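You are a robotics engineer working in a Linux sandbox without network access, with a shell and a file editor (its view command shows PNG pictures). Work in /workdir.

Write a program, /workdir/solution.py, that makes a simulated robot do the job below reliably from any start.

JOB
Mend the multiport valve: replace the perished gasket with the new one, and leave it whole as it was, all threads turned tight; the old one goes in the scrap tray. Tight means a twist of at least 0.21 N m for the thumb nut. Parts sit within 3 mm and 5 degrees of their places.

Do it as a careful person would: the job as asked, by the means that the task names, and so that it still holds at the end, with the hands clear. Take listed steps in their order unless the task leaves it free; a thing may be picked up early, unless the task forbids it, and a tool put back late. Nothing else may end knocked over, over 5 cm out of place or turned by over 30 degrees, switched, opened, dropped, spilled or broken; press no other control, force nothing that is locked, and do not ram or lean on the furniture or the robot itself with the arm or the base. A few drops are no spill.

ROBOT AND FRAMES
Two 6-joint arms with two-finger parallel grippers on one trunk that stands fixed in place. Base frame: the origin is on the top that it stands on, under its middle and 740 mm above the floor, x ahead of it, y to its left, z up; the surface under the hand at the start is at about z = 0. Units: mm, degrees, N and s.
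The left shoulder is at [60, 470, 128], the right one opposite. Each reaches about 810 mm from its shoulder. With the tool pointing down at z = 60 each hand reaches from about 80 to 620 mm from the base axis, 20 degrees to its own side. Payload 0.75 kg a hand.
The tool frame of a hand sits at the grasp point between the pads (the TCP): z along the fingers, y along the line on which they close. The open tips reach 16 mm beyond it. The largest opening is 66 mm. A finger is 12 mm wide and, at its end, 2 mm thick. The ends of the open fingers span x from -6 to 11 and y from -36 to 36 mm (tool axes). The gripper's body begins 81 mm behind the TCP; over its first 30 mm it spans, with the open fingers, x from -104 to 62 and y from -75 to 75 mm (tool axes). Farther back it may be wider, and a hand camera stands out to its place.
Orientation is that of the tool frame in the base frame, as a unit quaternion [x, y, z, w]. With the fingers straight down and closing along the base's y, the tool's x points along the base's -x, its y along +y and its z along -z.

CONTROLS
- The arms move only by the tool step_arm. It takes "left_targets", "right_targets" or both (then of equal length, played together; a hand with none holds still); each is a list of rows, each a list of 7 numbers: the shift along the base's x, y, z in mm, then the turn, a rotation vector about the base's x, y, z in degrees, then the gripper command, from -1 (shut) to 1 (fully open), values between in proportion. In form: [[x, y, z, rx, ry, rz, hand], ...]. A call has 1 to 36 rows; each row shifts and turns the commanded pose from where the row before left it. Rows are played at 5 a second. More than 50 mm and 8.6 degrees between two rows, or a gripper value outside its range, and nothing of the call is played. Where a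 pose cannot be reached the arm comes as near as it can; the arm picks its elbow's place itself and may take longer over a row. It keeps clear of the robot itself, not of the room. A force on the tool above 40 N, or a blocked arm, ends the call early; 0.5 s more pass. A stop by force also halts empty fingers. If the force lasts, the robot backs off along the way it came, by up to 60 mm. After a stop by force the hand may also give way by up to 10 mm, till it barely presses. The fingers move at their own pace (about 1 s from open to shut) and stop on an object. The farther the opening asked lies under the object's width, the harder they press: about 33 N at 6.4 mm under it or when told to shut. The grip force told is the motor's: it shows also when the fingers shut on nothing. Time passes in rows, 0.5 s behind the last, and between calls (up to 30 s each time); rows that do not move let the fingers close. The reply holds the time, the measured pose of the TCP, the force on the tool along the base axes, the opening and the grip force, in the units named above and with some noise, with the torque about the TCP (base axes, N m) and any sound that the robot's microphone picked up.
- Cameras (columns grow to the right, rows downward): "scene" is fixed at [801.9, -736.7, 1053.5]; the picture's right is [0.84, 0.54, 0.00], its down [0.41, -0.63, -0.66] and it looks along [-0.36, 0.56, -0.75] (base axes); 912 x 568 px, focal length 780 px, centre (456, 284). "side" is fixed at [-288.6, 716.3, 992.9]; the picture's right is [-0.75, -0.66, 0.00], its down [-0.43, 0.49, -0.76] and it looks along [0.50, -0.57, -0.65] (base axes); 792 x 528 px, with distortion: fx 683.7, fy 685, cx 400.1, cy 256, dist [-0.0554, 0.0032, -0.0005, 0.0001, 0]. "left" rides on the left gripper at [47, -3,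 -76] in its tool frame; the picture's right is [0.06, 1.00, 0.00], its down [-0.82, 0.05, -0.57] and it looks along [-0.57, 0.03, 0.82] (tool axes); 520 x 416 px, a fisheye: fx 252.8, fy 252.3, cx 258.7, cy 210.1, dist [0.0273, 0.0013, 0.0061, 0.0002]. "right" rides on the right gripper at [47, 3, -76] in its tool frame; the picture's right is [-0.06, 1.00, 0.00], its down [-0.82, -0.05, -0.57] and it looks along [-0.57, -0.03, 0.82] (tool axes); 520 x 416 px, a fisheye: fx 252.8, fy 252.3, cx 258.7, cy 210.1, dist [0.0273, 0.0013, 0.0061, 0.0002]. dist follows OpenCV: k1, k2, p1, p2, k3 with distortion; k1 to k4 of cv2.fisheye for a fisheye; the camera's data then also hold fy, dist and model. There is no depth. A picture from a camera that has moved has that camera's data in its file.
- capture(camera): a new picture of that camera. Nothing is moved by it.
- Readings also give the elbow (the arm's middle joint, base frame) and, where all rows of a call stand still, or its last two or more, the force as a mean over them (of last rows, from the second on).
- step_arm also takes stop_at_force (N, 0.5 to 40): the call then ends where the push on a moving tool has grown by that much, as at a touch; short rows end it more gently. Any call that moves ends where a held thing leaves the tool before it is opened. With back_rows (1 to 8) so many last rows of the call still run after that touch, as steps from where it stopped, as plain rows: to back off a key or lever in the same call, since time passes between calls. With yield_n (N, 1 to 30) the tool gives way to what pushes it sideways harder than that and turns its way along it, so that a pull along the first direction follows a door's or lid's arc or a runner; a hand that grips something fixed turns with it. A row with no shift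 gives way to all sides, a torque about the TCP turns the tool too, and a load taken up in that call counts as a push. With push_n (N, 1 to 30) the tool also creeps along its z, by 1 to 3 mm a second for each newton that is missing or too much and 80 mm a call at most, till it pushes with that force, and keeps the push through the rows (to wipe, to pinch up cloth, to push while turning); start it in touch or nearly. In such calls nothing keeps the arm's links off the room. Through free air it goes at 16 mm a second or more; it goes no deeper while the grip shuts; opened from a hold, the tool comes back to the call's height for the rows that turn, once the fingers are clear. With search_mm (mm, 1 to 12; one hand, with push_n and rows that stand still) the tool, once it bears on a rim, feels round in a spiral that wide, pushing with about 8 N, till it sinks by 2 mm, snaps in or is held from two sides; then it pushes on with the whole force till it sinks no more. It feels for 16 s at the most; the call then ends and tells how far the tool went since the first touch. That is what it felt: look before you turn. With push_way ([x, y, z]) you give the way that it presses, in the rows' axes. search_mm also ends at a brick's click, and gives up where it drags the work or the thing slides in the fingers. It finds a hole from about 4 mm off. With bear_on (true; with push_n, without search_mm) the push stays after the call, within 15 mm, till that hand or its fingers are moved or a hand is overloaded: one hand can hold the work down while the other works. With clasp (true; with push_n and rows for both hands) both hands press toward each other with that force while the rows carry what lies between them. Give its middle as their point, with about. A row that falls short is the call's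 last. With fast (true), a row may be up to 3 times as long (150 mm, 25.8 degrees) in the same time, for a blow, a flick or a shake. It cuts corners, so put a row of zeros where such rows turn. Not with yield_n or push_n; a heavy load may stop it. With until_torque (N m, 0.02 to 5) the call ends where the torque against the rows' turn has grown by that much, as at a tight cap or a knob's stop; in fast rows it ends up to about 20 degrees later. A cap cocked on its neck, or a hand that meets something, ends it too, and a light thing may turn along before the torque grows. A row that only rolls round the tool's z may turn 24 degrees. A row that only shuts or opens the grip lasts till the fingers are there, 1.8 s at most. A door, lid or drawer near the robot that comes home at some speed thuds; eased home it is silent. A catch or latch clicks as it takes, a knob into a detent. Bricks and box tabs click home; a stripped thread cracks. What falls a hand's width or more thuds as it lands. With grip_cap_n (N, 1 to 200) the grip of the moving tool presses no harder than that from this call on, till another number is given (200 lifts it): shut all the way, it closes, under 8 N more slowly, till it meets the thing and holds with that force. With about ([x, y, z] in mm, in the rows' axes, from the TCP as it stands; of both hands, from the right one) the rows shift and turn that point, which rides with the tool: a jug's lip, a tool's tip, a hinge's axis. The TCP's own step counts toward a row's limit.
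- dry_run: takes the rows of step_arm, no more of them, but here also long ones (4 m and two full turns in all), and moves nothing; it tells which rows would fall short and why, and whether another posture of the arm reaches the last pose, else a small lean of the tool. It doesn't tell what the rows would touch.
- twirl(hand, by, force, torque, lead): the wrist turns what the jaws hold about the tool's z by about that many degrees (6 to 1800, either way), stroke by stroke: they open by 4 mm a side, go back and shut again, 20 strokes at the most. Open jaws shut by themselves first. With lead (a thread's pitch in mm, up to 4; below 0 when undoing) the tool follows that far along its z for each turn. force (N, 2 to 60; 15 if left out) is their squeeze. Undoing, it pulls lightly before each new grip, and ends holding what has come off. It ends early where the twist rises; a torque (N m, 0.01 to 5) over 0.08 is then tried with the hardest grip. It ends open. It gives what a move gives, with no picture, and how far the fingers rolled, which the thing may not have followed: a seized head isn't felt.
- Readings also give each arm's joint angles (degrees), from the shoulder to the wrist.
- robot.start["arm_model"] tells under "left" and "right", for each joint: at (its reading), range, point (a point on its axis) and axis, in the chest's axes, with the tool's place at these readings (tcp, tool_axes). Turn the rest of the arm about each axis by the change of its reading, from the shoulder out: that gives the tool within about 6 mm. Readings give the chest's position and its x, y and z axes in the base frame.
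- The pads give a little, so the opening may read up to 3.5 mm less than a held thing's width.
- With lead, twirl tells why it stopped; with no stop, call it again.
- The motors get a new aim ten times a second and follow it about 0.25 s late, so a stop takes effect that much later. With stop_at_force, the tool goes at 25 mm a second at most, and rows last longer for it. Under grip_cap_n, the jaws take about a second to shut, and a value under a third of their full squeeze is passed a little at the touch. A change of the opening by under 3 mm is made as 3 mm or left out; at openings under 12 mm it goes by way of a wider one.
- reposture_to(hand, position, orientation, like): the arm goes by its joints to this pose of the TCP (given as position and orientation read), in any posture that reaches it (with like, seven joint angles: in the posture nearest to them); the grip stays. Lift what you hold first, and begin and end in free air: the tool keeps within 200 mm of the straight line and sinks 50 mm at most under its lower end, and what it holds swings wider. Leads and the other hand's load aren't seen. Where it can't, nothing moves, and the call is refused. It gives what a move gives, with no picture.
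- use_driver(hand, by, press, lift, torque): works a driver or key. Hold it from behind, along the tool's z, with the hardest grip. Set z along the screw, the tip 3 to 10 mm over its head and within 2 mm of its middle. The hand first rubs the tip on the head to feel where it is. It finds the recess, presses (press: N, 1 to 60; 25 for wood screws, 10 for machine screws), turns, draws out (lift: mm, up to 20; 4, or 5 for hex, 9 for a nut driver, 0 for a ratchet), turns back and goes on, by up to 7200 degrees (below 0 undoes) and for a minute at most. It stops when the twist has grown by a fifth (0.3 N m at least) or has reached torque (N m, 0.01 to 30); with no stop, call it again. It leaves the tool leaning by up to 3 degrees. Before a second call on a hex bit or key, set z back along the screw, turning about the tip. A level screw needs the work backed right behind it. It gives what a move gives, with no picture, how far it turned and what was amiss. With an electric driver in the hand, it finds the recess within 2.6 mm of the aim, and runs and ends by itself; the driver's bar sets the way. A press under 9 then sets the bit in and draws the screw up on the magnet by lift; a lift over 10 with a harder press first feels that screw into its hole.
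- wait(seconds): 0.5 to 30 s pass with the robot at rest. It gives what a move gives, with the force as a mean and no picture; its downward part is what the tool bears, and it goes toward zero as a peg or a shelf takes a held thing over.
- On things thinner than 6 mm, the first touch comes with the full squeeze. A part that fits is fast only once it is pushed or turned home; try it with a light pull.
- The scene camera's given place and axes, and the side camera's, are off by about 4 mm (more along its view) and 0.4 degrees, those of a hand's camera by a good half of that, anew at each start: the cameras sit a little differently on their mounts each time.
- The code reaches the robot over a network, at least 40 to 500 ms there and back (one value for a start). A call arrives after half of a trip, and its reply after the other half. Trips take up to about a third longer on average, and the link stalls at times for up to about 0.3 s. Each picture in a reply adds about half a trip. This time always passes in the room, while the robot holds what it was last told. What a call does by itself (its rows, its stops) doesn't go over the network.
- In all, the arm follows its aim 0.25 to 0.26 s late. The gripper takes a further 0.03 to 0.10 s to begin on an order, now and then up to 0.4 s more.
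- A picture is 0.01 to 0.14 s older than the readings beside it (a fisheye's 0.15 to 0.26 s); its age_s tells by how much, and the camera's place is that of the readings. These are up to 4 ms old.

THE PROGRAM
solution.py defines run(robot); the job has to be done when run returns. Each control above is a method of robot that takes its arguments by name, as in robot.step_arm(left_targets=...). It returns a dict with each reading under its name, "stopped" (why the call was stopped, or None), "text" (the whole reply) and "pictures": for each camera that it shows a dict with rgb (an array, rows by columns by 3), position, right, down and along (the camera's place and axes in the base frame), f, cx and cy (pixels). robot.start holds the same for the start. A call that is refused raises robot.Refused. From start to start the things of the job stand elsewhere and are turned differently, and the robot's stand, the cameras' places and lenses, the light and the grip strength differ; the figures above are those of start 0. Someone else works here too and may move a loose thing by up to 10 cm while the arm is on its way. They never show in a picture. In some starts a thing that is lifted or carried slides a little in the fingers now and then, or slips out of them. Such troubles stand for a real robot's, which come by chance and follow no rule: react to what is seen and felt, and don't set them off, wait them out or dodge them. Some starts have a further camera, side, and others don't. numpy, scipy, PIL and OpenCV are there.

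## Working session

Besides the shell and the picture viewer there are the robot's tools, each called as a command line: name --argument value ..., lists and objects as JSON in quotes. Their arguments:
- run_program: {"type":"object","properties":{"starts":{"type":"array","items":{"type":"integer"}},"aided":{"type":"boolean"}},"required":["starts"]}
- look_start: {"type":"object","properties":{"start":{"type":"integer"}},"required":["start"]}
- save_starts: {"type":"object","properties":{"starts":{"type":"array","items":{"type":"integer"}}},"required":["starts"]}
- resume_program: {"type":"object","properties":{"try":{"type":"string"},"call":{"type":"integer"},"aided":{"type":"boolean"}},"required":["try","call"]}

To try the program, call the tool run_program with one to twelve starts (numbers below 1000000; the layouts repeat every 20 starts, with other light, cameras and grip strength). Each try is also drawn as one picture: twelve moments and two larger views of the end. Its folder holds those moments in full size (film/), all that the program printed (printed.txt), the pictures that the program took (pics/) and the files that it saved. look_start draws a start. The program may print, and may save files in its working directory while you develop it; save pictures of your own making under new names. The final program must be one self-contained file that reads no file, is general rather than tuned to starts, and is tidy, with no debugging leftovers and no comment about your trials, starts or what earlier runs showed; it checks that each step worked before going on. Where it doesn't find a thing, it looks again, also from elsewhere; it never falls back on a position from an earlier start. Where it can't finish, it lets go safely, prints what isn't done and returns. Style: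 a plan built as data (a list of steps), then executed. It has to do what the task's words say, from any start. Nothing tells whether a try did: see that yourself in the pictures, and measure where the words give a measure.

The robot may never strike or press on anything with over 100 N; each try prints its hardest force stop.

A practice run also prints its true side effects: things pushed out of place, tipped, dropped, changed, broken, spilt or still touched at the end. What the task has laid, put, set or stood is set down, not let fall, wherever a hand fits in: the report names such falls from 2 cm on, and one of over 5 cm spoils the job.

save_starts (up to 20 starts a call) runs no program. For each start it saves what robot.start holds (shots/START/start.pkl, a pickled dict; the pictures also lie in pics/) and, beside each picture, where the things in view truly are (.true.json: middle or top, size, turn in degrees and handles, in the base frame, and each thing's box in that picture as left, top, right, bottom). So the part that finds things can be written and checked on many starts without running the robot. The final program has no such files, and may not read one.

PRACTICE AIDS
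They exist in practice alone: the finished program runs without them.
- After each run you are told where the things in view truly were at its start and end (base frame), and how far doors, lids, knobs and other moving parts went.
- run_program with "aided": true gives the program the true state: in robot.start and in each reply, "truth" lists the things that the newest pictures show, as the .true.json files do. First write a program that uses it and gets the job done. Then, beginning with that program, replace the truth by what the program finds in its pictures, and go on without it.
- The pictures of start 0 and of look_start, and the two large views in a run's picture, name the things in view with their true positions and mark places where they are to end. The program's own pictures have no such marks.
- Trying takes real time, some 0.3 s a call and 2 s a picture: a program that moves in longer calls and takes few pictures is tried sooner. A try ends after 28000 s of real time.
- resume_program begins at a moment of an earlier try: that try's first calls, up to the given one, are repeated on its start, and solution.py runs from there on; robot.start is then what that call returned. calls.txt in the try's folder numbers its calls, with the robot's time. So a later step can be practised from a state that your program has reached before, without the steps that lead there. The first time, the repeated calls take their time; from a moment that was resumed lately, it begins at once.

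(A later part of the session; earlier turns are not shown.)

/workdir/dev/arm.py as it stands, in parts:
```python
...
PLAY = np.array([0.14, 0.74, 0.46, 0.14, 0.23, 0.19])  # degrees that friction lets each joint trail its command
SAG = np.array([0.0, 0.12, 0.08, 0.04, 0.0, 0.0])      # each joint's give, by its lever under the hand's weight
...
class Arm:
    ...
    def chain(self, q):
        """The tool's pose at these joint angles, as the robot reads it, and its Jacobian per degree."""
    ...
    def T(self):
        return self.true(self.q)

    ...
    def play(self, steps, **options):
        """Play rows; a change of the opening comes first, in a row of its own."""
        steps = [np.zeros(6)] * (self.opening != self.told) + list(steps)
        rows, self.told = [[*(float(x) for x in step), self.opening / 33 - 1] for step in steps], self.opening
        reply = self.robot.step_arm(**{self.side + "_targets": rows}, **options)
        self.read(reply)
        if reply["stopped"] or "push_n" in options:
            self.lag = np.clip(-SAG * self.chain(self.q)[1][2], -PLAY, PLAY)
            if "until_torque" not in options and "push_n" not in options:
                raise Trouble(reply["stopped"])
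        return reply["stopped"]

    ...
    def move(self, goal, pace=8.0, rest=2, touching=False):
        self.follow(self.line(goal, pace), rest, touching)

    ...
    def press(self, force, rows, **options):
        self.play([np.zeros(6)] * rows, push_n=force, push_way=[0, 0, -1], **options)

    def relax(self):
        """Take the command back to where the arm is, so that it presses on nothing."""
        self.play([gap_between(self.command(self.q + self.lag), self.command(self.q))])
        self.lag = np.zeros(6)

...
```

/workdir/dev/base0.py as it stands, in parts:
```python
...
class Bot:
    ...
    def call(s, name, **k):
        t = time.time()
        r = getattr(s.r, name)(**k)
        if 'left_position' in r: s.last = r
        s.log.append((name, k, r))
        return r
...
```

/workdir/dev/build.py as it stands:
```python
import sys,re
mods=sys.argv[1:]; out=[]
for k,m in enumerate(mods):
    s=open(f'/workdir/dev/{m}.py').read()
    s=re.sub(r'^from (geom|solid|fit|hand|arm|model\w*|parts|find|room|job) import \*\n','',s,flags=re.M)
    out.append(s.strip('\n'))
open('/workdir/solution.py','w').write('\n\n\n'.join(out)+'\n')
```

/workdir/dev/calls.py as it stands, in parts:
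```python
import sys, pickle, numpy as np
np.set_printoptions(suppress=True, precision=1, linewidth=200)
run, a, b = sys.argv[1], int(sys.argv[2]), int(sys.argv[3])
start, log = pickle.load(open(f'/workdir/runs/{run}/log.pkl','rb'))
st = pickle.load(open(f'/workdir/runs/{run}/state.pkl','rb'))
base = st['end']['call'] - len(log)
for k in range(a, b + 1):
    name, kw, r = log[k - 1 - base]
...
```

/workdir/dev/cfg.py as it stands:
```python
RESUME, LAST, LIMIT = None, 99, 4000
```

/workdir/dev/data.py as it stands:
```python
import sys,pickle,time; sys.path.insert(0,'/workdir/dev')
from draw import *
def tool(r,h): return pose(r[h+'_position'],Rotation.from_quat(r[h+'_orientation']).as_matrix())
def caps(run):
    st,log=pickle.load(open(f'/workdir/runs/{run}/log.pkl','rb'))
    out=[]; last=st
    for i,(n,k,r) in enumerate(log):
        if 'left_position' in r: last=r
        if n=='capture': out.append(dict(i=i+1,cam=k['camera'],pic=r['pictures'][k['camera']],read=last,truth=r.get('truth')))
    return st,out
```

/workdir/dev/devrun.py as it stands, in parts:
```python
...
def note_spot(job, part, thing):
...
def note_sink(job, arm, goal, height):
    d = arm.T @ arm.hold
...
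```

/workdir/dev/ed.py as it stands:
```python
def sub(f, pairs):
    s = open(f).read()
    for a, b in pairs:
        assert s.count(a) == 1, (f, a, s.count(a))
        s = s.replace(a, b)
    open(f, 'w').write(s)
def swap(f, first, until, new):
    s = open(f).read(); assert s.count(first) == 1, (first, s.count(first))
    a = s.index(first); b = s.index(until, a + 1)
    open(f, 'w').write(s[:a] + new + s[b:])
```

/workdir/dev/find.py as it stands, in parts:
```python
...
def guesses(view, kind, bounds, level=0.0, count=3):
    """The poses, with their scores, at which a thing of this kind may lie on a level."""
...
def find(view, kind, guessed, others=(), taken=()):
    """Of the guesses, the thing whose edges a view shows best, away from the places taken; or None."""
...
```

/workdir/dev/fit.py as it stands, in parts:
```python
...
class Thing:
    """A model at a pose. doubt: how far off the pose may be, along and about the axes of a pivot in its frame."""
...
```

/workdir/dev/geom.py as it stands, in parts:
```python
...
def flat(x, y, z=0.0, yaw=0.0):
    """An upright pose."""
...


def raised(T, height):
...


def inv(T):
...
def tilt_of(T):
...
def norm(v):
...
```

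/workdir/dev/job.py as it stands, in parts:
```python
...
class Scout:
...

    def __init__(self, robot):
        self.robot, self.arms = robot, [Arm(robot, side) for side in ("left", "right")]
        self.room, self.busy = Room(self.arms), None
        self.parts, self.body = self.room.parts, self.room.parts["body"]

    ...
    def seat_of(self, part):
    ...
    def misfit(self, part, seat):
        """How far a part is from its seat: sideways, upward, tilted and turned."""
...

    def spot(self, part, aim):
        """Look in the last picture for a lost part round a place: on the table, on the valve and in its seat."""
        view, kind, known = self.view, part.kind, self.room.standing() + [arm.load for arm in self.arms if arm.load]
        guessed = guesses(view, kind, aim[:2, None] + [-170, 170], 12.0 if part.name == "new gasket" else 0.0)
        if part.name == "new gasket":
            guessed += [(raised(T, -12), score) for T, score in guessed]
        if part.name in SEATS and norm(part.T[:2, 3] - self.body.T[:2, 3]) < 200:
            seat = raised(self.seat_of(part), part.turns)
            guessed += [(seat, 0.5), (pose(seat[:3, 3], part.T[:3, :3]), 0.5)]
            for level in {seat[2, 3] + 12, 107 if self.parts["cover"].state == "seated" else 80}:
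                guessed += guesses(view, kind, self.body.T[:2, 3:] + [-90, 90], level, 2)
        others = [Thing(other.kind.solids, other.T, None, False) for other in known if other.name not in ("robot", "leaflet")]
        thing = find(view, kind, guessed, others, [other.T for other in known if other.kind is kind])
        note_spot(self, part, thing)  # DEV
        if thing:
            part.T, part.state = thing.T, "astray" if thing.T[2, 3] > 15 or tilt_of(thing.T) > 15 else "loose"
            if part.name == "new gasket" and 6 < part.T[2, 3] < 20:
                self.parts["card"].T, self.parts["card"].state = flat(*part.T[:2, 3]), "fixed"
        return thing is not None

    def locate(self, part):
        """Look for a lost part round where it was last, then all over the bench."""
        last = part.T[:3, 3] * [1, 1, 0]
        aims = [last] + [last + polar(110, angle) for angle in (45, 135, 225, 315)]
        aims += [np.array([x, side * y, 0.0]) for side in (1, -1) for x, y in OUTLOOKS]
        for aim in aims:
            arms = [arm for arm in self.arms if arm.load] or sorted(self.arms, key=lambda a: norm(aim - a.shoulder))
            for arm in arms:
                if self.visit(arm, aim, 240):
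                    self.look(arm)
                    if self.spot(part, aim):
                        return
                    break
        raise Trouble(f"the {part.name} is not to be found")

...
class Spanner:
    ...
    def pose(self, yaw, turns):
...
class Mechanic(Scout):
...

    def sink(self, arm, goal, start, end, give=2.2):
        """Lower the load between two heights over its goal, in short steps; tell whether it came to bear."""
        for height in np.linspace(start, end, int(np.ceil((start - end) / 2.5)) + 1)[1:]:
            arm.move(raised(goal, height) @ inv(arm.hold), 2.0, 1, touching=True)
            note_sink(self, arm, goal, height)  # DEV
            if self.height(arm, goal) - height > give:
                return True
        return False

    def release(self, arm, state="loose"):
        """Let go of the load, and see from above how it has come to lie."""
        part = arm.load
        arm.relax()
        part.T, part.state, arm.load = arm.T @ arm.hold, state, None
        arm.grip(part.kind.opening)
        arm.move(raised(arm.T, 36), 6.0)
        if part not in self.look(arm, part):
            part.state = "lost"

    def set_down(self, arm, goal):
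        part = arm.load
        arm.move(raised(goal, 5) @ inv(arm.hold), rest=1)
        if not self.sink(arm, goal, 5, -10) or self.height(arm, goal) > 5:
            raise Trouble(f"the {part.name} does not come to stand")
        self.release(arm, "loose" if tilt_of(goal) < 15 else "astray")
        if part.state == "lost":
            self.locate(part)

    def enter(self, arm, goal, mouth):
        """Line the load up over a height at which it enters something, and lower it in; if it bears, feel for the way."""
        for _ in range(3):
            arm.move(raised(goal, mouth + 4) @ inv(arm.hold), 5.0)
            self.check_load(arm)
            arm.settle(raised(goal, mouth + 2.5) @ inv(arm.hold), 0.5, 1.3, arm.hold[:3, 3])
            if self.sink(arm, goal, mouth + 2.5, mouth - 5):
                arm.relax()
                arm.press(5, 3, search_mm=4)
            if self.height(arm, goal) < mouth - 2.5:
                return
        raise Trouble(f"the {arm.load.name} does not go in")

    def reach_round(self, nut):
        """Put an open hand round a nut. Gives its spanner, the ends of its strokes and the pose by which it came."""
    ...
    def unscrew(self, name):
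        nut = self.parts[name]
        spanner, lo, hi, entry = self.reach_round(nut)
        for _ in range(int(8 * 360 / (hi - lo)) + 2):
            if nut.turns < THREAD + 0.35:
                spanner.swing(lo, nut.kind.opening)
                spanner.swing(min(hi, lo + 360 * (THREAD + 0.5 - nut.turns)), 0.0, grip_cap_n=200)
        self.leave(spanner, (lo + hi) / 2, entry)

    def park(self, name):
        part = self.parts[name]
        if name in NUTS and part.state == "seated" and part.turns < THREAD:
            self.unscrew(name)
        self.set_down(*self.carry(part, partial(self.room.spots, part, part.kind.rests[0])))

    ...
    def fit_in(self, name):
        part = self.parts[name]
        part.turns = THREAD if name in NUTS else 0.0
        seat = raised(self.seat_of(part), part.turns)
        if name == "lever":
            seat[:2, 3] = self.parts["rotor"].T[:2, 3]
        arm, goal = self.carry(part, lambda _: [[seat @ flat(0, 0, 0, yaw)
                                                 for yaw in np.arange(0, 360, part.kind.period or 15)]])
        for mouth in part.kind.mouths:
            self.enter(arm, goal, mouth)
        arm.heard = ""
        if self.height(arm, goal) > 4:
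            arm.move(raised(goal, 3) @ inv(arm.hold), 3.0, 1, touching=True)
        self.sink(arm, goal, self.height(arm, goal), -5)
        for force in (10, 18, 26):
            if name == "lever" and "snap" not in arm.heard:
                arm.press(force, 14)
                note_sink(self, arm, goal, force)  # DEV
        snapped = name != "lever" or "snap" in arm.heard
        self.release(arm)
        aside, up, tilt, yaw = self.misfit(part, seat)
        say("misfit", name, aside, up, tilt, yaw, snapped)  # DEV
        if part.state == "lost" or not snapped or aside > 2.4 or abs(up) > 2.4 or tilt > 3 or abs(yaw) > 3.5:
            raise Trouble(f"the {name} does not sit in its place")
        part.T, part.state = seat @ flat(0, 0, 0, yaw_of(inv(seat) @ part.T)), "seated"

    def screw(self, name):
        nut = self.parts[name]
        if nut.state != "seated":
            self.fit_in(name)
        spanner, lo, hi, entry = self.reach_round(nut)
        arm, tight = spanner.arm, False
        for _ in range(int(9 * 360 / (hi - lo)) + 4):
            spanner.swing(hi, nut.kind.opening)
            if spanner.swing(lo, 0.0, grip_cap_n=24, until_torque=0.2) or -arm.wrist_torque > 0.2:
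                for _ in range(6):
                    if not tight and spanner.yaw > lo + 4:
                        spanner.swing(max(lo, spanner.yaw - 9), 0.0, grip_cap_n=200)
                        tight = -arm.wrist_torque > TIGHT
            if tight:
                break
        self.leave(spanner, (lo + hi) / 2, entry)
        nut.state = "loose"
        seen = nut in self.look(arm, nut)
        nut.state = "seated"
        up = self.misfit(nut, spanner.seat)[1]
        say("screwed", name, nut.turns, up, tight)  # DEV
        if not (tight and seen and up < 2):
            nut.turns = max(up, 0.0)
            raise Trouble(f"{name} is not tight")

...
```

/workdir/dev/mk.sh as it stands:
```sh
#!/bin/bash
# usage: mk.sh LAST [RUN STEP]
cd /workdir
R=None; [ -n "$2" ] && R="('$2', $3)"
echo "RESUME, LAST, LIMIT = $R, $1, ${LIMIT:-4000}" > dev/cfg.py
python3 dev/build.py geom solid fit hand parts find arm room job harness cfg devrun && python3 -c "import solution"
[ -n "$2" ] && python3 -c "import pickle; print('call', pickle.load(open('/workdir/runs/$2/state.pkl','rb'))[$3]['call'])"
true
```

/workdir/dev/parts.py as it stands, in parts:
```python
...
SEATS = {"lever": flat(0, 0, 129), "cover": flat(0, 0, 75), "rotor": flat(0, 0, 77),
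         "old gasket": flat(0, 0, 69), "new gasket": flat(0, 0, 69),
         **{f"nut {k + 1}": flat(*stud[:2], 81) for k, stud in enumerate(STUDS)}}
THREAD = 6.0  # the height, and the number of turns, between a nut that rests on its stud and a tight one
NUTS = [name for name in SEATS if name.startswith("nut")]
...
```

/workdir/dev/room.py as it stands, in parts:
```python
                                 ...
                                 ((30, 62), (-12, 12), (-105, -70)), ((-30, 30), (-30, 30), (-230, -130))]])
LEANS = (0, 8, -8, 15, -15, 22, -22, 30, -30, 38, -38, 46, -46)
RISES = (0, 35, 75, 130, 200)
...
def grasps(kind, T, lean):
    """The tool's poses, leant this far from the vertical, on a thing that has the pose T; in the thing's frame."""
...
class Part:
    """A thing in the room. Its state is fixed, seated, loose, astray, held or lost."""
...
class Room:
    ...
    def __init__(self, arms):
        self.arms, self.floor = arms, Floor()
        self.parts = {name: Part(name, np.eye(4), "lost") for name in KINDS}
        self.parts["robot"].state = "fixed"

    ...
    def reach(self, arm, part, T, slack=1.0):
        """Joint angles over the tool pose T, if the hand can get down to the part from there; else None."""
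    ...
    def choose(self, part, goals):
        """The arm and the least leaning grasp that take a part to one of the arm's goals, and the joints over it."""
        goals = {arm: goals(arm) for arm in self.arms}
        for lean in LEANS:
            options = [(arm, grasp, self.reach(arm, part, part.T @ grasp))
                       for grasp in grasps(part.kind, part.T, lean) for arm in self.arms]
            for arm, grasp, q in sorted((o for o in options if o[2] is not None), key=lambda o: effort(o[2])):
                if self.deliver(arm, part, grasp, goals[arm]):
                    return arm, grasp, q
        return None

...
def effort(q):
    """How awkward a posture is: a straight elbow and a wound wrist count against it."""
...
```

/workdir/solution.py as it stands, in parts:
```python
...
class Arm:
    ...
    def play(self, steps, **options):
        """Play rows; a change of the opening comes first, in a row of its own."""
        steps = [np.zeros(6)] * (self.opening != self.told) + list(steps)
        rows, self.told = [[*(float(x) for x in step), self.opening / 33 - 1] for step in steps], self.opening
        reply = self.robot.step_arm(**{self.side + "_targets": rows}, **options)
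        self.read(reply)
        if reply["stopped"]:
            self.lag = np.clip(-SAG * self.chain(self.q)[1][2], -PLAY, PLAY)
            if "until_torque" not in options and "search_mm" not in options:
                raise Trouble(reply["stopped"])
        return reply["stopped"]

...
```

```bash
cd /workdir/dev && python3 - <<'E'
from ed import *
sub('room.py', [
("LEANS = (0, 8, -8, 15, -15, 22, -22, 30, -30, 38, -38, 46, -46)", "LEANS = [(0, 8, -8), (15, -15), (22, -22), (30, -30), (38, -38), (46, -46)]"),
('''        for lean in LEANS:
            options = [(arm, grasp, self.reach(arm, part, part.T @ grasp))
                       for grasp in grasps(part.kind, part.T, lean) for arm in self.arms]
            for arm, grasp, q in sorted((o for o in options if o[2] is not None), key=lambda o: effort(o[2])):
''', '''        for leans in LEANS:
            options = [(arm, grasp, self.reach(arm, part, part.T @ grasp), abs(lean))
                       for lean in leans for grasp in grasps(part.kind, part.T, lean) for arm in self.arms]
            for arm, grasp, q, _ in sorted((o for o in options if o[2] is not None), key=lambda o: effort(o[2]) + 3 * o[3]):
'''),
])
swap('job.py', '    def spot(self', '    def locate', '''    def spot(self, part, aim):
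        """Look in the last picture for a lost part round a place: on the table, on the valve and in its seat."""
        view, kind = self.view, part.kind
        known = [other for other in self.parts.values() if other.state != "lost" and other.name not in ("robot", "leaflet")]
        guessed = [guess for level in ((0, 12) if kind.packing else (0,))
                   for guess in guesses(view, kind, aim[:2, None] + [-170, 170], level)]
        at_valve = part.name in SEATS and norm(part.T[:2, 3] - self.body.T[:2, 3]) < 200
        if at_valve:
            seat = raised(self.seat_of(part), min(part.turns, THREAD))
            guessed += [(seat, 0.5), (pose(seat[:3, 3], part.T[:3, :3]), 0.5)]
            for level in (seat[2, 3] + 12, 107 if self.parts["cover"].state == "seated" else 80):
                guessed += guesses(view, kind, self.body.T[:2, 3:] + [-90, 90], level, 2)
        thing = find(view, kind, guessed, [Thing(other.kind.solids, other.T, None, False) for other in known],
                     [other.T for other in known if other.kind is kind])
        note_spot(self, part, thing)  # DEV
        if thing is None:
            return False
        part.T, part.state = thing.T, "astray" if thing.T[2, 3] > 15 or tilt_of(thing.T) > 15 else "loose"
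        if at_valve and part.name in NUTS:
            aside, up, tilt, _ = self.misfit(part, self.seat_of(part))
            if aside < 3 and abs(up) < THREAD + 3 and tilt < 6:
                part.state, part.turns = "seated", up
        if kind.packing and 6 < part.T[2, 3] < 20:
            self.parts["card"].T, self.parts["card"].state = flat(*part.T[:2, 3]), "fixed"
        return True

''')
sub('job.py', [
("        for lean in LEANS:\n            entry", "        for lean in sum(LEANS, ()):\n            entry"),
('''        nut = self.parts[name]
        spanner, lo, hi, entry = self.reach_round(nut)
        for _ in range(int(8''', '''        nut = self.parts[name]
        if nut.state == "lost":
            self.locate(nut)
        if nut.state != "seated" or nut.turns > THREAD:
            return
        spanner, lo, hi, entry = self.reach_round(nut)
        for _ in range(int(8'''),
('''        if name in NUTS and part.state == "seated" and part.turns < THREAD:
''', '''        if name in NUTS:
'''),
('''        nut = self.parts[name]
        if nut.state != "seated":
            self.fit_in(name)
''', '''        nut = self.parts[name]
        if nut.state == "lost":
            self.locate(nut)
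        if nut.state != "seated":
            self.fit_in(name)
'''),
('''            nut.turns = max(up, 0.0)
''', '''            nut.turns = np.clip(up, 0.0, THREAD)
            if tight and seen:
                self.unscrew(name)
                nut.state = "loose"
'''),
('''    def __init__(self, robot):
        self.robot, self.arms = robot, [Arm''', '''    def __init__(self, robot):
        self.robot, self.view, self.arms = robot, None, [Arm'''),
])
sub('room.py', [('''Part(name, np.eye(4), "lost")''', '''Part(name, flat(300, 300 if name == "new gasket" else -300), "lost")'''),
('''        self.parts["robot"].state = "fixed"''', '''        self.parts["robot"] = Part("robot", np.eye(4), "fixed")''')])
E
(python3 t29.py 0 1 > /tmp/a0 2>&1 & python3 t29.py 3 7 > /tmp/a1 2>&1; wait); cat /tmp/a0 /tmp/a1 | cut -c1-420; cd ..; dev/mk.sh 99 022_start12 21
```

```text
start 0 [290.   0.]
   lever: r h20 l0->[ 153. -227.] 12r 0.3s | [r h-0 l12 (350, 480) 0.6s] | nut 1: l h150 l8->[196. 203.] 29r 0.5s | [l h-0 l0 (130, 460) 0.2s] | nut 2: l h-60 l0->[165. 147.] 7r 0.5s | [r h-0 l0 (260, 590) 0.1s] | nut 3: r h60 l0->[ 245. -185.] 7r 0.5s | cover: l h-60 l8->[311. 403.] 15r 0.5s | rotor: l h-60 l0->[221. 292.] 12r 0.7s
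   old gasket: r h36 l0->[ 392. -216.] 13r 0.5s | new gasket: l h-52 l0->[290.   0.] 12r 0.2s | rotor: l h-45 l0->[290.   0.] 12r 0.3s | cover: l h-15 l8->[290.   0.] 15r 0.3s | nut 1: l h-60 l8->[374.   0.] 22r 0.7s | nut 2: l h-75 l0->[255.  76.] 7r 0.5s | nut 3: r h60 l0->[255. -76.] 9r 0.6s | lever: r h65 l4->[290.   0.] 13r 0.1s
start 1 [140.  50.]
   lever: l h20 l8->[337. 426.] 19r 0.1s | [r h-0 l0 (270, 600) 0.3s] | nut 1: l h-75 l0->[299. 175.] 8r 0.6s | [l h-0 l28 (320, 430) 0.2s] | nut 2: l h-15 l15->[319. 114.] 12r 0.2s | [r h-0 l36 (120, 210) 0.7s] | nut 3: r h-0 l22->[ 242. -114.] 10r 0.2s | cover: l h15 l8->[537. 420.] 22r 0.4s | rotor: l h15 l8->[376. 520.] 22r 0.2s
   old gasket: r h-0 l15->[ 129. -236.] 15r 0.3s | new gasket: l h-29 l8->[140.  50.] 11r 0.2s | rotor: l h15 l8->[140.  50.] 21r 0.3s | cover: l h15 l8->[140.  50.] 21r 0.4s | nut 1: l h-45 l0->[224.  50.] 8r 0.6s | nut 2: l h-60 l15->[105. 126.] 15r 0.7s | nut 3: r h60 l22->[105. -26.] 9r 1.1s | lever: l h-25 l5->[140.  50.] 19r 0.1s
start 3 [240.   0.]
   lever: r h20 l0->[ 372. -189.] 13r 0.4s | [r h-0 l0 (260, 580) 0.3s] | nut 1: r h60 l8->[ 414. -116.] 7r 0.6s | [l h-0 l0 (130, 450) 0.3s] | nut 2: l h-75 l0->[205. 185.] 7r 0.6s | [r h-0 l0 (270, 590) 0.2s] | nut 3: r h75 l0->[ 153. -185.] 7r 0.5s | cover: r h75 l0->[ 495. -401.] 16r 0.8s | rotor: r h75 l0->[ 319. -497.] 18r 0.7s
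   old gasket: r h36 l0->[ 236. -319.] 13r 0.5s | new gasket: l h-29 l0->[240.   0.] 12r 0.3s | rotor: r h-0 l0->[240.   0.] 18r 0.3s | cover: r h15 l0->[240.   0.] 16r 0.3s | nut 1: r h45 l0->[324.   0.] 7r 0.5s | nut 2: l h-60 l0->[205.  76.] 9r 0.6s | nut 3: r h75 l0->[205. -76.] 7r 0.5s | lever: r h45 l4->[240.   0.] 13r 0.2s
start 7 [290.   0.]
   lever: l h-20 l0->[160. 209.] 13r 0.3s | [r h-0 l12 (350, 480) 0.5s] | nut 1: l h150 l8->[432. 135.] 23r 0.3s | [l h-0 l0 (130, 460) 0.2s] | nut 2: l h-60 l0->[245. 185.] 7r 0.5s | [r h-0 l0 (260, 590) 0.1s] | nut 3: r h60 l0->[ 165. -147.] 7r 0.5s | cover: l h-60 l8->[320. 456.] 17r 0.5s | rotor: l h-60 l0->[499. 447.] 23r 0.9s
   old gasket: r h36 l0->[ 303. -261.] 13r 0.5s | new gasket: l h-47 l0->[290.   0.] 11r 0.2s | rotor: l h-0 l0->[290.   0.] 21r 0.3s | cover: l h-0 l8->[290.   0.] 17r 0.3s | nut 1: l h-45 l8->[374.   0.] 16r 0.9s | nut 2: l h-60 l0->[255.  76.] 9r 0.6s | nut 3: r h75 l0->[255. -76.] 7r 0.5s | lever: l h-65 l4->[290.   0.] 13r 0.1s
call 576
```

resume_program --try "022_start12" --call 576 --aided true

```text
start 12: the program ran to its end; ended at 1606 s after 0 calls; force stops 0; side effects: none; picture: runs/023_start12/film.png
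truly, at the start (base frame, mm): new gasket middle [218.0, 253.0, 16.0], turned -75.0 degrees; valve cover middle [208.0, 0.0, 100.0], turned -90.0 degrees; thumb nut middle [274.0, 0.0, 104.0], turned -90.0 degrees; thumb nut middle [155.0, 76.0, 104.0], turned -90.0 degrees; thumb nut middle [154.0, -76.0, 104.0], turned -90.0 degrees; selector lever middle [164.0, 0.0, 139.0], turned -90.0 degrees; valve scrap top [198.0, -307.0, 4.0], turned -113.0 degrees; packing card middle [218.0, 253.0, 6.0], turned -85.0 degrees; scrap tray middle [198.0, -307.0, 16.0], turned -113.0 degrees; leaflet middle [538.0, 10.0, 133.0], turned -77.0 degrees
truly, at the end (base frame, mm): new gasket middle [190.0, 0.0, 73.0], turned -18.0 degrees; valve rotor middle [190.0, 0.0, 110.0], turned -90.0 degrees; valve cover middle [208.0, -1.0, 100.0], turned -90.0 degrees; thumb nut middle [274.0, 0.0, 104.0], turned 14.0 degrees; thumb nut middle [155.0, 76.0, 104.0], turned 60.0 degrees; thumb nut middle [154.0, -76.0, 104.0], turned 3.0 degrees; selector lever middle [355.0, -194.0, 9.0], turned -45.0 degrees; perished gasket middle [197.0, -308.0, 8.0], turned -106.0 degrees; valve scrap top [199.0, -306.0, 4.0], turned -113.0 degrees; packing card middle [219.0, 253.0, 6.0], turned -85.0 degrees; leaflet middle [538.0, 10.0, 133.0], turned -77.0 degrees; scrap tray middle [199.0, -306.0, 16.0], turned -113.0 degrees
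CRASH
```

```bash
cd /workdir && tail -20 runs/023_start12/say.txt
```

```text
Traceback (most recent call last):
  File "solution.py", line 1788, in run
    BASE = states[first]['call']; m = _thaw(robot, states[first]); states = {k: v for k, v in states.items() if k <= first}
                                                                                                                ^^^^^^^^^^
TypeError: '<=' not supported between instances of 'str' and 'int'
```

```bash
cd /workdir && sed -i 's/if k <= first}/if isinstance(k, int) and k <= first}/' dev/devrun.py && dev/mk.sh 99 022_start12 21
```

```text
call 576
```

resume_program --try "022_start12" --call 576 --aided true

```text
start 12: the program ran to its end; ended at 1674 s after 29 calls; force stops 0; side effects: none; picture: runs/024_start12/film.png
truly, at the start (base frame, mm): new gasket middle [218.0, 253.0, 16.0], turned -75.0 degrees; valve cover middle [208.0, 0.0, 100.0], turned -90.0 degrees; thumb nut middle [274.0, 0.0, 104.0], turned -90.0 degrees; thumb nut middle [155.0, 76.0, 104.0], turned -90.0 degrees; thumb nut middle [154.0, -76.0, 104.0], turned -90.0 degrees; selector lever middle [164.0, 0.0, 139.0], turned -90.0 degrees; valve scrap top [198.0, -307.0, 4.0], turned -113.0 degrees; packing card middle [218.0, 253.0, 6.0], turned -85.0 degrees; scrap tray middle [198.0, -307.0, 16.0], turned -113.0 degrees; leaflet middle [538.0, 10.0, 133.0], turned -77.0 degrees
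truly, at the end (base frame, mm): valve rotor middle [189.0, 0.0, 110.0], turned -89.0 degrees; valve cover middle [208.0, -1.0, 100.0], turned -90.0 degrees; thumb nut middle [274.0, 0.0, 104.0], turned 14.0 degrees; thumb nut middle [155.0, 76.0, 104.0], turned 60.0 degrees; thumb nut middle [154.0, -76.0, 104.0], turned 3.0 degrees; selector lever middle [164.0, 0.0, 139.0], turned -90.0 degrees; perished gasket middle [197.0, -308.0, 8.0], turned -106.0 degrees; valve scrap top [199.0, -306.0, 4.0], turned -113.0 degrees; scrap tray middle [199.0, -306.0, 16.0], turned -113.0 degrees; packing card middle [219.0, 253.0, 6.0], turned -85.0 degrees
reached the end #605 t=1674 real 74
```

```bash
cd /workdir && cut -c1-200 runs/024_start12/say.txt | head -60; python3 dev/calls.py 024_start12 592 603
```

```text
==== step 21 fit_in ('lever',) #576 t=1605 real 0 cpu 0
#578 t=1610 look right arm [0. 0. 0. 0. 0. 0.] lever:96/0.91 body:45/0.54
       lever moved [ 1.2  0.7 -0.9 -0.1  0.2 -0.4] at [ 388.1 -174.6    0.5] y46 t3.0 true [355, -194, 9] y45 t4 err [14.5  0.5  0.2]
#582 t=1616 took lever right T [ 389.  -173.4   19.5] head 46 lean 3 q [ 44.  22. 101.   0.  52.  -2.] gap 28.90
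#585 t=1620 look right arm [0. 0. 0. 0. 0. 0.] lever:87/0.97 body:41/0.60
       lever moved [ 0.3 -0.1  0.6 -0.3 -1.3 -0.3] at [ 389.6 -173.4   42.3] y45 t4.4 true [356, -193, 50] y45 t5 err [14.7  0.7  0.3]
#587 t=1624 look right arm [ 0.  -0.1 -0.1  0.  -0.   0. ] lever:77/0.87 cover:110/0.93 old gasket:115/0.84 nut 1:48/0.96 nut 2:68/0.93 nut 3:69/0.90 tray:58/0.75 body:139/0.95
       lever moved [-0.4 -0.1  0.2  0.1  1.9 -0.2] at [199.2  -0.9 167.2] y1 t1.7 true [162, 0, 178] y0 t0 err [11.5 -1.2 -0. ]
#589 t=1627 look right arm [-0.1  0.1  0.1 -0.  -0.  -0. ] lever:78/0.86 cover:130/0.93 old gasket:98/0.84 nut 1:59/0.94 nut 2:84/0.87 nut 3:82/0.87 tray:49/0.77 body:156/0.89
       lever moved [ 0.1  0.1 -0.2 -0.2  0.6  0.2] at [203.1  -1.8 147.7] y1 t0.6 true [165, -1, 157] y0 t2 err [12.3 -1.1  1. ]
#594 t=1635    sink 14.0 [ 0.5  0.2 15. ] F [0.7, 2.4, 3.2]
#595 t=1636    sink 11.5 [-0.1  0.1 14.3] F [0.3, 2.0, 3.3]
  #21 t=1655.5 step_arm ["right hand out of reach, approached as far as the arm can: row 3 (row 3: the arm would meet the robot's body; short by 0.0 mm and 0.0 degrees)", 'the right tool went since th
#598 t=1657    sink -1.3 [-0.4  1.1  1. ] F [5.5, 11.9, 3.3]
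#599 t=1660    sink 10.0 [-0.2  1.4 -0.2] F [3.4, 5.3, 12.3]
  #24 t=1663.7 step_arm ['heard: snap'] 
#600 t=1664    sink 18.0 [-0.3  1.2 -0.9] F [1.1, -3.2, 20.2]
#604 t=1668 look right arm [ 0.  -0.2  0.   0.  -0.  -0. ] lever:105/0.83 cover:164/0.90 old gasket:83/0.80 nut 1:62/0.94 nut 2:74/0.85 nut 3:78/0.87 tray:48/0.81 body:163/0.91
       lever moved [-0.3  0.1  1.3 -0.6  0.4 -0.2] at [200.9  -0.4 129.4] y1 t2.0 true [164, 0, 139] y0 t0 err [10.9 -1.1  0.3]
misfit lever 1.36 0.38 1.97 0.10 True
==== step 22 clear_hands () #604 t=1668 real 72 cpu 2
PRINT reached the end #605 t=1674 real 74
592 t=1632.1 r 4 sum [-1.3 -1.6 -5.9 -0.4  0.4  0. ] g 0 {} pos [187.7, 5.3, 165.3] F [-0.1, 1.6, 2.1] gap 28.9 33.0  
593 t=1633.6 r 4 sum [-1.1  1.6  5.3  0.3 -0.4  0.3] g 0 {} pos [187.6, 4.5, 165.2] F [-2.6, -9.1, -3.9] gap 28.9 33.0  
594 t=1634.9 r 3 sum [-0.6 -1.5 -7.2 -0.5  0.1 -0.4] g 0 {} pos [187.8, 4.7, 164.3] F [0.7, 2.4, 3.2] gap 28.9 32.8  
595 t=1636.2 r 3 sum [ 1.3 -0.5  0.1  0.4  0.2 -0.3] g 0 {} pos [187.3, 4.7, 163.5] F [0.3, 2.0, 3.3] gap 28.9 33.2  
596 t=1637.0 r 1 sum [-0.6  0.7  9.   0.5 -0.4  0.3] g 0 {} pos [187.7, 4.1, 162.5] F [0.1, 0.2, -3.5] gap 28.9 33.0  
597 t=1655.5 r 3 sum [0. 0. 0. 0. 0. 0.] g 0 {'push_n': 5, 'push_way': [0, 0, -1], 'search_mm': 4} pos [188.0, 5.8, 149.9] F [1.7, -0.7, 5.3] gap 28.9 33.1  
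598 t=1656.8 r 3 sum [ 0.2 -1.5 10.7  1.8  0.6  1.1] g 0 {} pos [186.9, 5.7, 150.4] F [5.5, 11.9, 3.3] gap 28.9 32.9  
599 t=1660.2 r 14 sum [0. 0. 0. 0. 0. 0.] g 0 {'push_n': 10, 'push_way': [0, 0, -1]} pos [187.1, 5.5, 149.1] F [3.4, 5.3, 12.3] gap 28.9 33.0  
600 t=1663.7 r 14 sum [0. 0. 0. 0. 0. 0.] g 0 {'push_n': 18, 'push_way': [0, 0, -1]} pos [186.9, 5.0, 148.6] F [1.1, -3.2, 20.2] gap 28.9 33.1 snap 
601 t=1664.6 r 1 sum [ 0.4  1.4  8.9  1.2 -0.3  0. ] g 0 {} pos [187.0, 5.0, 148.6] F [1.6, -3.0, 11.9] gap 28.9 33.4  
602 t=1665.9 r 2 sum [0. 0. 0. 0. 0. 0.] g 46 {'grip_cap_n': 200.0} pos [182.9, 9.5, 145.4] F [2.5, 4.4, 7.1] gap 45.4 0.0  
603 t=1668.5 r 10 sum [ 0.6 -1.5 45.   1.  -0.2  0.1] g 46 {} pos [179.5, 6.9, 173.5] F [0.1, -1.6, -3.8] gap 45.9 0.0  
```

```bash
cd /workdir && grep "#21 " runs/024_start12/say.txt; grep -h "went since" runs/01[6-9]*/say.txt runs/022*/say.txt | cut -c1-420 | head
```

```text
  #21 t=1655.5 step_arm ["right hand out of reach, approached as far as the arm can: row 3 (row 3: the arm would meet the robot's body; short by 0.0 mm and 0.0 degrees)", 'the right tool went since the first touch: [0.5, 0.9, -0.2]'] 
  #1 t=819.9 step_arm ['the left tool went since the first touch: [-1.0, 0.6, -6.0]', 'stopped in row 3 (left hand): it sank and bears again, or is held from two sides; the commanded pose is now the measured one'] STOPPED stopped in row 3 (left hand): it sank and bears again, or is held from two sides; the commanded pose is now the measured one
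```

```bash
cd /workdir/dev && python3 - <<'E'
from ed import *
sub('arm.py', [
("""        if reply["stopped"] or "push_n" in options:
            self.lag = np.clip(-SAG * self.chain(self.q)[1][2], -PLAY, PLAY)
            if "until_torque" not in options and "push_n" not in options:
""", """        if reply["stopped"]:
            self.lag = np.clip(-SAG * self.chain(self.q)[1][2], -PLAY, PLAY)
            if not options.keys() & {"until_torque", "search_mm", "stop_at_force"}:
"""),
("""        self.play([np.zeros(6)] * rows, push_n=force, push_way=[0, 0, -1], **options)
""", """        \"\"\"Push down with a force. The call that ends it with a stop brings the command back to the arm.\"\"\"
        if not self.play([np.zeros(6)] * rows, push_n=force, push_way=[0, 0, -1], **options):
            self.play([np.array([0, 0, -1.0, 0, 0, 0])] * 6, stop_at_force=0.5)
"""),
])
swap('job.py', '    def sink(self', '    def release', '''    def sink(self, arm, goal, start, end):
        """Lower the load between two heights over its goal, in short steps; tell whether it came to bear."""
        behind = 0.0
        for height in np.linspace(start, end, int(np.ceil((start - end) / 2.2)) + 1)[1:]:
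            arm.move(raised(goal, height) @ inv(arm.hold), 2.3, 1, touching=True)
            note_sink(self, arm, goal, height)  # DEV
            before, behind = behind, self.height(arm, goal) - height
            if behind > 3.2 and behind > before + 1.2 > 2.2:
                return True
        return False

''')
sub('job.py', [
("""            if self.sink(arm, goal, mouth + 2.5, mouth - 5):
                arm.relax()
""", """            self.sink(arm, goal, mouth + 2.5, mouth - 6)
            if self.height(arm, goal) > mouth - 2.5:
                arm.relax()
"""),
("self.sink(arm, goal, 5, -10)", "self.sink(arm, goal, 5, -12)"),
("for force in (10, 18, 26):", "for force in (14, 20, 28):"),
])
E
cd ..; dev/mk.sh 99 022_start12 21
```

```text
call 576
```

resume_program --try "022_start12" --call 576 --aided true

```text
start 12: the program ran to its end; ended at 1660 s after 32 calls; force stops 0; side effects: none; picture: runs/025_start12/film.png
truly, at the start (base frame, mm): new gasket middle [218.0, 253.0, 16.0], turned -75.0 degrees; valve cover middle [208.0, 0.0, 100.0], turned -90.0 degrees; thumb nut middle [274.0, 0.0, 104.0], turned -90.0 degrees; thumb nut middle [155.0, 76.0, 104.0], turned -90.0 degrees; thumb nut middle [154.0, -76.0, 104.0], turned -90.0 degrees; selector lever middle [164.0, 0.0, 139.0], turned -90.0 degrees; valve scrap top [198.0, -307.0, 4.0], turned -113.0 degrees; packing card middle [218.0, 253.0, 6.0], turned -85.0 degrees; scrap tray middle [198.0, -307.0, 16.0], turned -113.0 degrees; leaflet middle [538.0, 10.0, 133.0], turned -77.0 degrees
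truly, at the end (base frame, mm): valve rotor middle [190.0, 0.0, 110.0], turned -89.0 degrees; valve cover middle [208.0, -1.0, 100.0], turned -90.0 degrees; thumb nut middle [274.0, 0.0, 104.0], turned 14.0 degrees; thumb nut middle [155.0, 76.0, 104.0], turned 60.0 degrees; thumb nut middle [154.0, -76.0, 104.0], turned 3.0 degrees; selector lever middle [164.0, 0.0, 139.0], turned -90.0 degrees; perished gasket middle [197.0, -308.0, 8.0], turned -106.0 degrees; valve scrap top [199.0, -306.0, 4.0], turned -113.0 degrees; scrap tray middle [199.0, -306.0, 16.0], turned -113.0 degrees; packing card middle [219.0, 253.0, 6.0], turned -85.0 degrees
reached the end #608 t=1660 real 52
```

```bash
cd /workdir && cut -c1-230 runs/025_start12/say.txt | tail -22; python3 dev/calls.py 025_start12 594 606
```

```text
#587 t=1624 look right arm [-0. -0. -0.  0. -0.  0.] lever:77/0.90 cover:109/0.90 old gasket:114/0.84 nut 1:50/0.99 nut 2:67/0.95 nut 3:65/0.86 tray:61/0.75 body:131/0.94
       lever moved [-0.  -0.1 -0.1  0.  -0.8  0.3] at [199.8  -0.6 167.6] y1 t1.0 true [162, 0, 177] y1 t4 err [11.7 -1.2  0.2]
#589 t=1627 look right arm [ 0.1 -0.1  0.   0.   0.  -0. ] lever:74/0.87 cover:133/0.88 old gasket:108/0.84 nut 1:67/0.91 nut 2:83/0.93 nut 3:81/0.89 tray:47/0.73 body:153/0.91
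       lever moved [ 0.1  0.   0.  -0.7 -0.3  0.4] at [202.3  -3.5 147.5] y1 t0.9 true [165, -2, 157] y0 t3 err [11.2 -1.6  0.3]
#591 t=1630    sink 14.4 [ 0.2  0.6 14.2] F [3.7, 13.1, 2.2]
#592 t=1631    sink 12.2 [-0.2 -0.5 10.3] F [1.8, 5.8, 2.9]
#593 t=1632    sink 10.1 [-0.1 -0.2 11.3] F [-3.1, -11.5, -4.3]
#594 t=1634    sink 8.0 [-0.4  0.3  8.9] F [0.1, 1.5, 2.7]
#596 t=1636    sink 0.4 [0.5 0.2 0.8] F [1.2, 5.0, 7.5]
#597 t=1637    sink -1.4 [0.5 0.3 0.8] F [0.0, 3.3, 8.6]
#598 t=1638    sink -3.2 [0.5 0.6 0.1] F [2.6, 4.2, 13.3]
#599 t=1640    sink -5.0 [0.4 0.6 0.2] F [1.4, 3.8, 13.4]
  #25 t=1644.6 step_arm ["stopped in row 3 (right hand): the force on the tool changed by as much as was asked; the commanded pose now lies on the row's line, as far along as the tool got"] STOPPED stopped in row 3 (right hand): t
#601 t=1645    sink 14.0 [ 0.4 -0.4  2.2] F [-2.3, -9.1, -2.8]
  #26 t=1648.1 step_arm ['heard: snap'] 
  #27 t=1649.1 step_arm ["stopped in row 2 (right hand): the force on the tool changed by as much as was asked; the commanded pose now lies on the row's line, as far along as the tool got"] STOPPED stopped in row 2 (right hand): t
#603 t=1649    sink 20.0 [ 0.3  0.  -0.7] F [-1.3, -2.6, -0.7]
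#607 t=1654 look right arm [ 0.   0.  -0.1 -0.  -0.   0. ] lever:97/0.88 cover:138/0.92 old gasket:98/0.84 nut 1:63/0.90 nut 2:66/0.87 nut 3:66/0.87 tray:42/0.70 body:141/0.96
       lever moved [ 0.   0.4 -0.1 -0.4  0.2  0.4] at [201.6  -1.1 129.5] y1 t1.3 true [164, 0, 139] y0 t0 err [11.6 -1.6  0.3]
misfit lever 0.57 0.47 1.24 0.09 True
==== step 22 clear_hands () #607 t=1654 real 50 cpu 2
PRINT reached the end #608 t=1660 real 52
594 t=1633.5 r 3 sum [-0.5 -1.7 -7.1 -0.4  0.1  0.3] g 0 {} pos [189.4, 4.7, 158.9] F [0.1, 1.5, 2.7] gap 28.9 33.3  
595 t=1635.0 r 3 sum [ 0.9 -0.2 -5.1 -0.1 -0.3  0. ] g 0 {} pos [190.4, 4.7, 152.1] F [-0.5, 2.0, 3.8] gap 28.9 32.7  
596 t=1636.0 r 2 sum [-2.3  0.7 -2.6 -0.  -0.   0.3] g 0 {} pos [190.2, 4.6, 150.6] F [1.2, 5.0, 7.5] gap 28.9 33.1  
597 t=1637.1 r 2 sum [-0.   0.  -1.8 -0.   0.  -0.4] g 0 {} pos [190.2, 4.7, 150.6] F [0.0, 3.3, 8.6] gap 28.9 32.9  
598 t=1638.4 r 3 sum [-0.   0.  -1.8 -0.  -0.  -0. ] g 0 {} pos [190.1, 4.9, 150.1] F [2.6, 4.2, 13.3] gap 28.9 32.9  
599 t=1639.9 r 4 sum [-0.   0.  -1.8 -0.  -0.  -0. ] g 0 {} pos [190.0, 5.0, 150.1] F [1.4, 3.8, 13.4] gap 28.9 33.2  
600 t=1643.3 r 14 sum [0. 0. 0. 0. 0. 0.] g 0 {'push_n': 14, 'push_way': [0, 0, -1]} pos [189.9, 5.0, 150.0] F [0.2, -0.2, 16.9] gap 28.9 32.9  
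601 t=1644.6 r 6 sum [ 0.  0. -6.  0.  0.  0.] g 0 {'stop_at_force': 0.5} pos [189.9, 3.8, 152.2] F [-2.3, -9.1, -2.8] gap 28.9 33.2  stopped in row 3 (right hand): the force on the tool changed by as much as was asked; the commanded pose now lies on the row's line, as far along as the tool got
602 t=1648.1 r 14 sum [0. 0. 0. 0. 0. 0.] g 0 {'push_n': 20, 'push_way': [0, 0, -1]} pos [189.7, 4.1, 149.2] F [-0.5, -3.2, 22.7] gap 28.9 33.3 snap 
603 t=1649.1 r 6 sum [ 0.  0. -6.  0.  0.  0.] g 0 {'stop_at_force': 0.5} pos [189.8, 3.9, 149.4] F [-1.3, -2.6, -0.7] gap 28.9 33.0  stopped in row 2 (right hand): the force on the tool changed by as much as was asked; the commanded pose now lies on the row's line, as far along as the tool got
604 t=1650.0 r 1 sum [ 0.4  1.3  8.8  1.1 -0.3 -0. ] g 0 {} pos [189.4, 3.9, 150.7] F [-1.7, -4.8, -5.2] gap 28.9 33.1  
605 t=1651.4 r 2 sum [0. 0. 0. 0. 0. 0.] g 46 {'grip_cap_n': 200.0} pos [190.3, 5.3, 151.2] F [0.4, -0.9, -2.4] gap 45.9 0.0  
606 t=1654.1 r 10 sum [ 1.4 -1.5 42.8  0.7 -0.3 -0.3] g 46 {} pos [190.7, 5.2, 189.0] F [1.3, 2.3, -4.9] gap 45.9 0.0  
```

```bash
cd /workdir && dev/mk.sh 99
```

```text
(no output)
```

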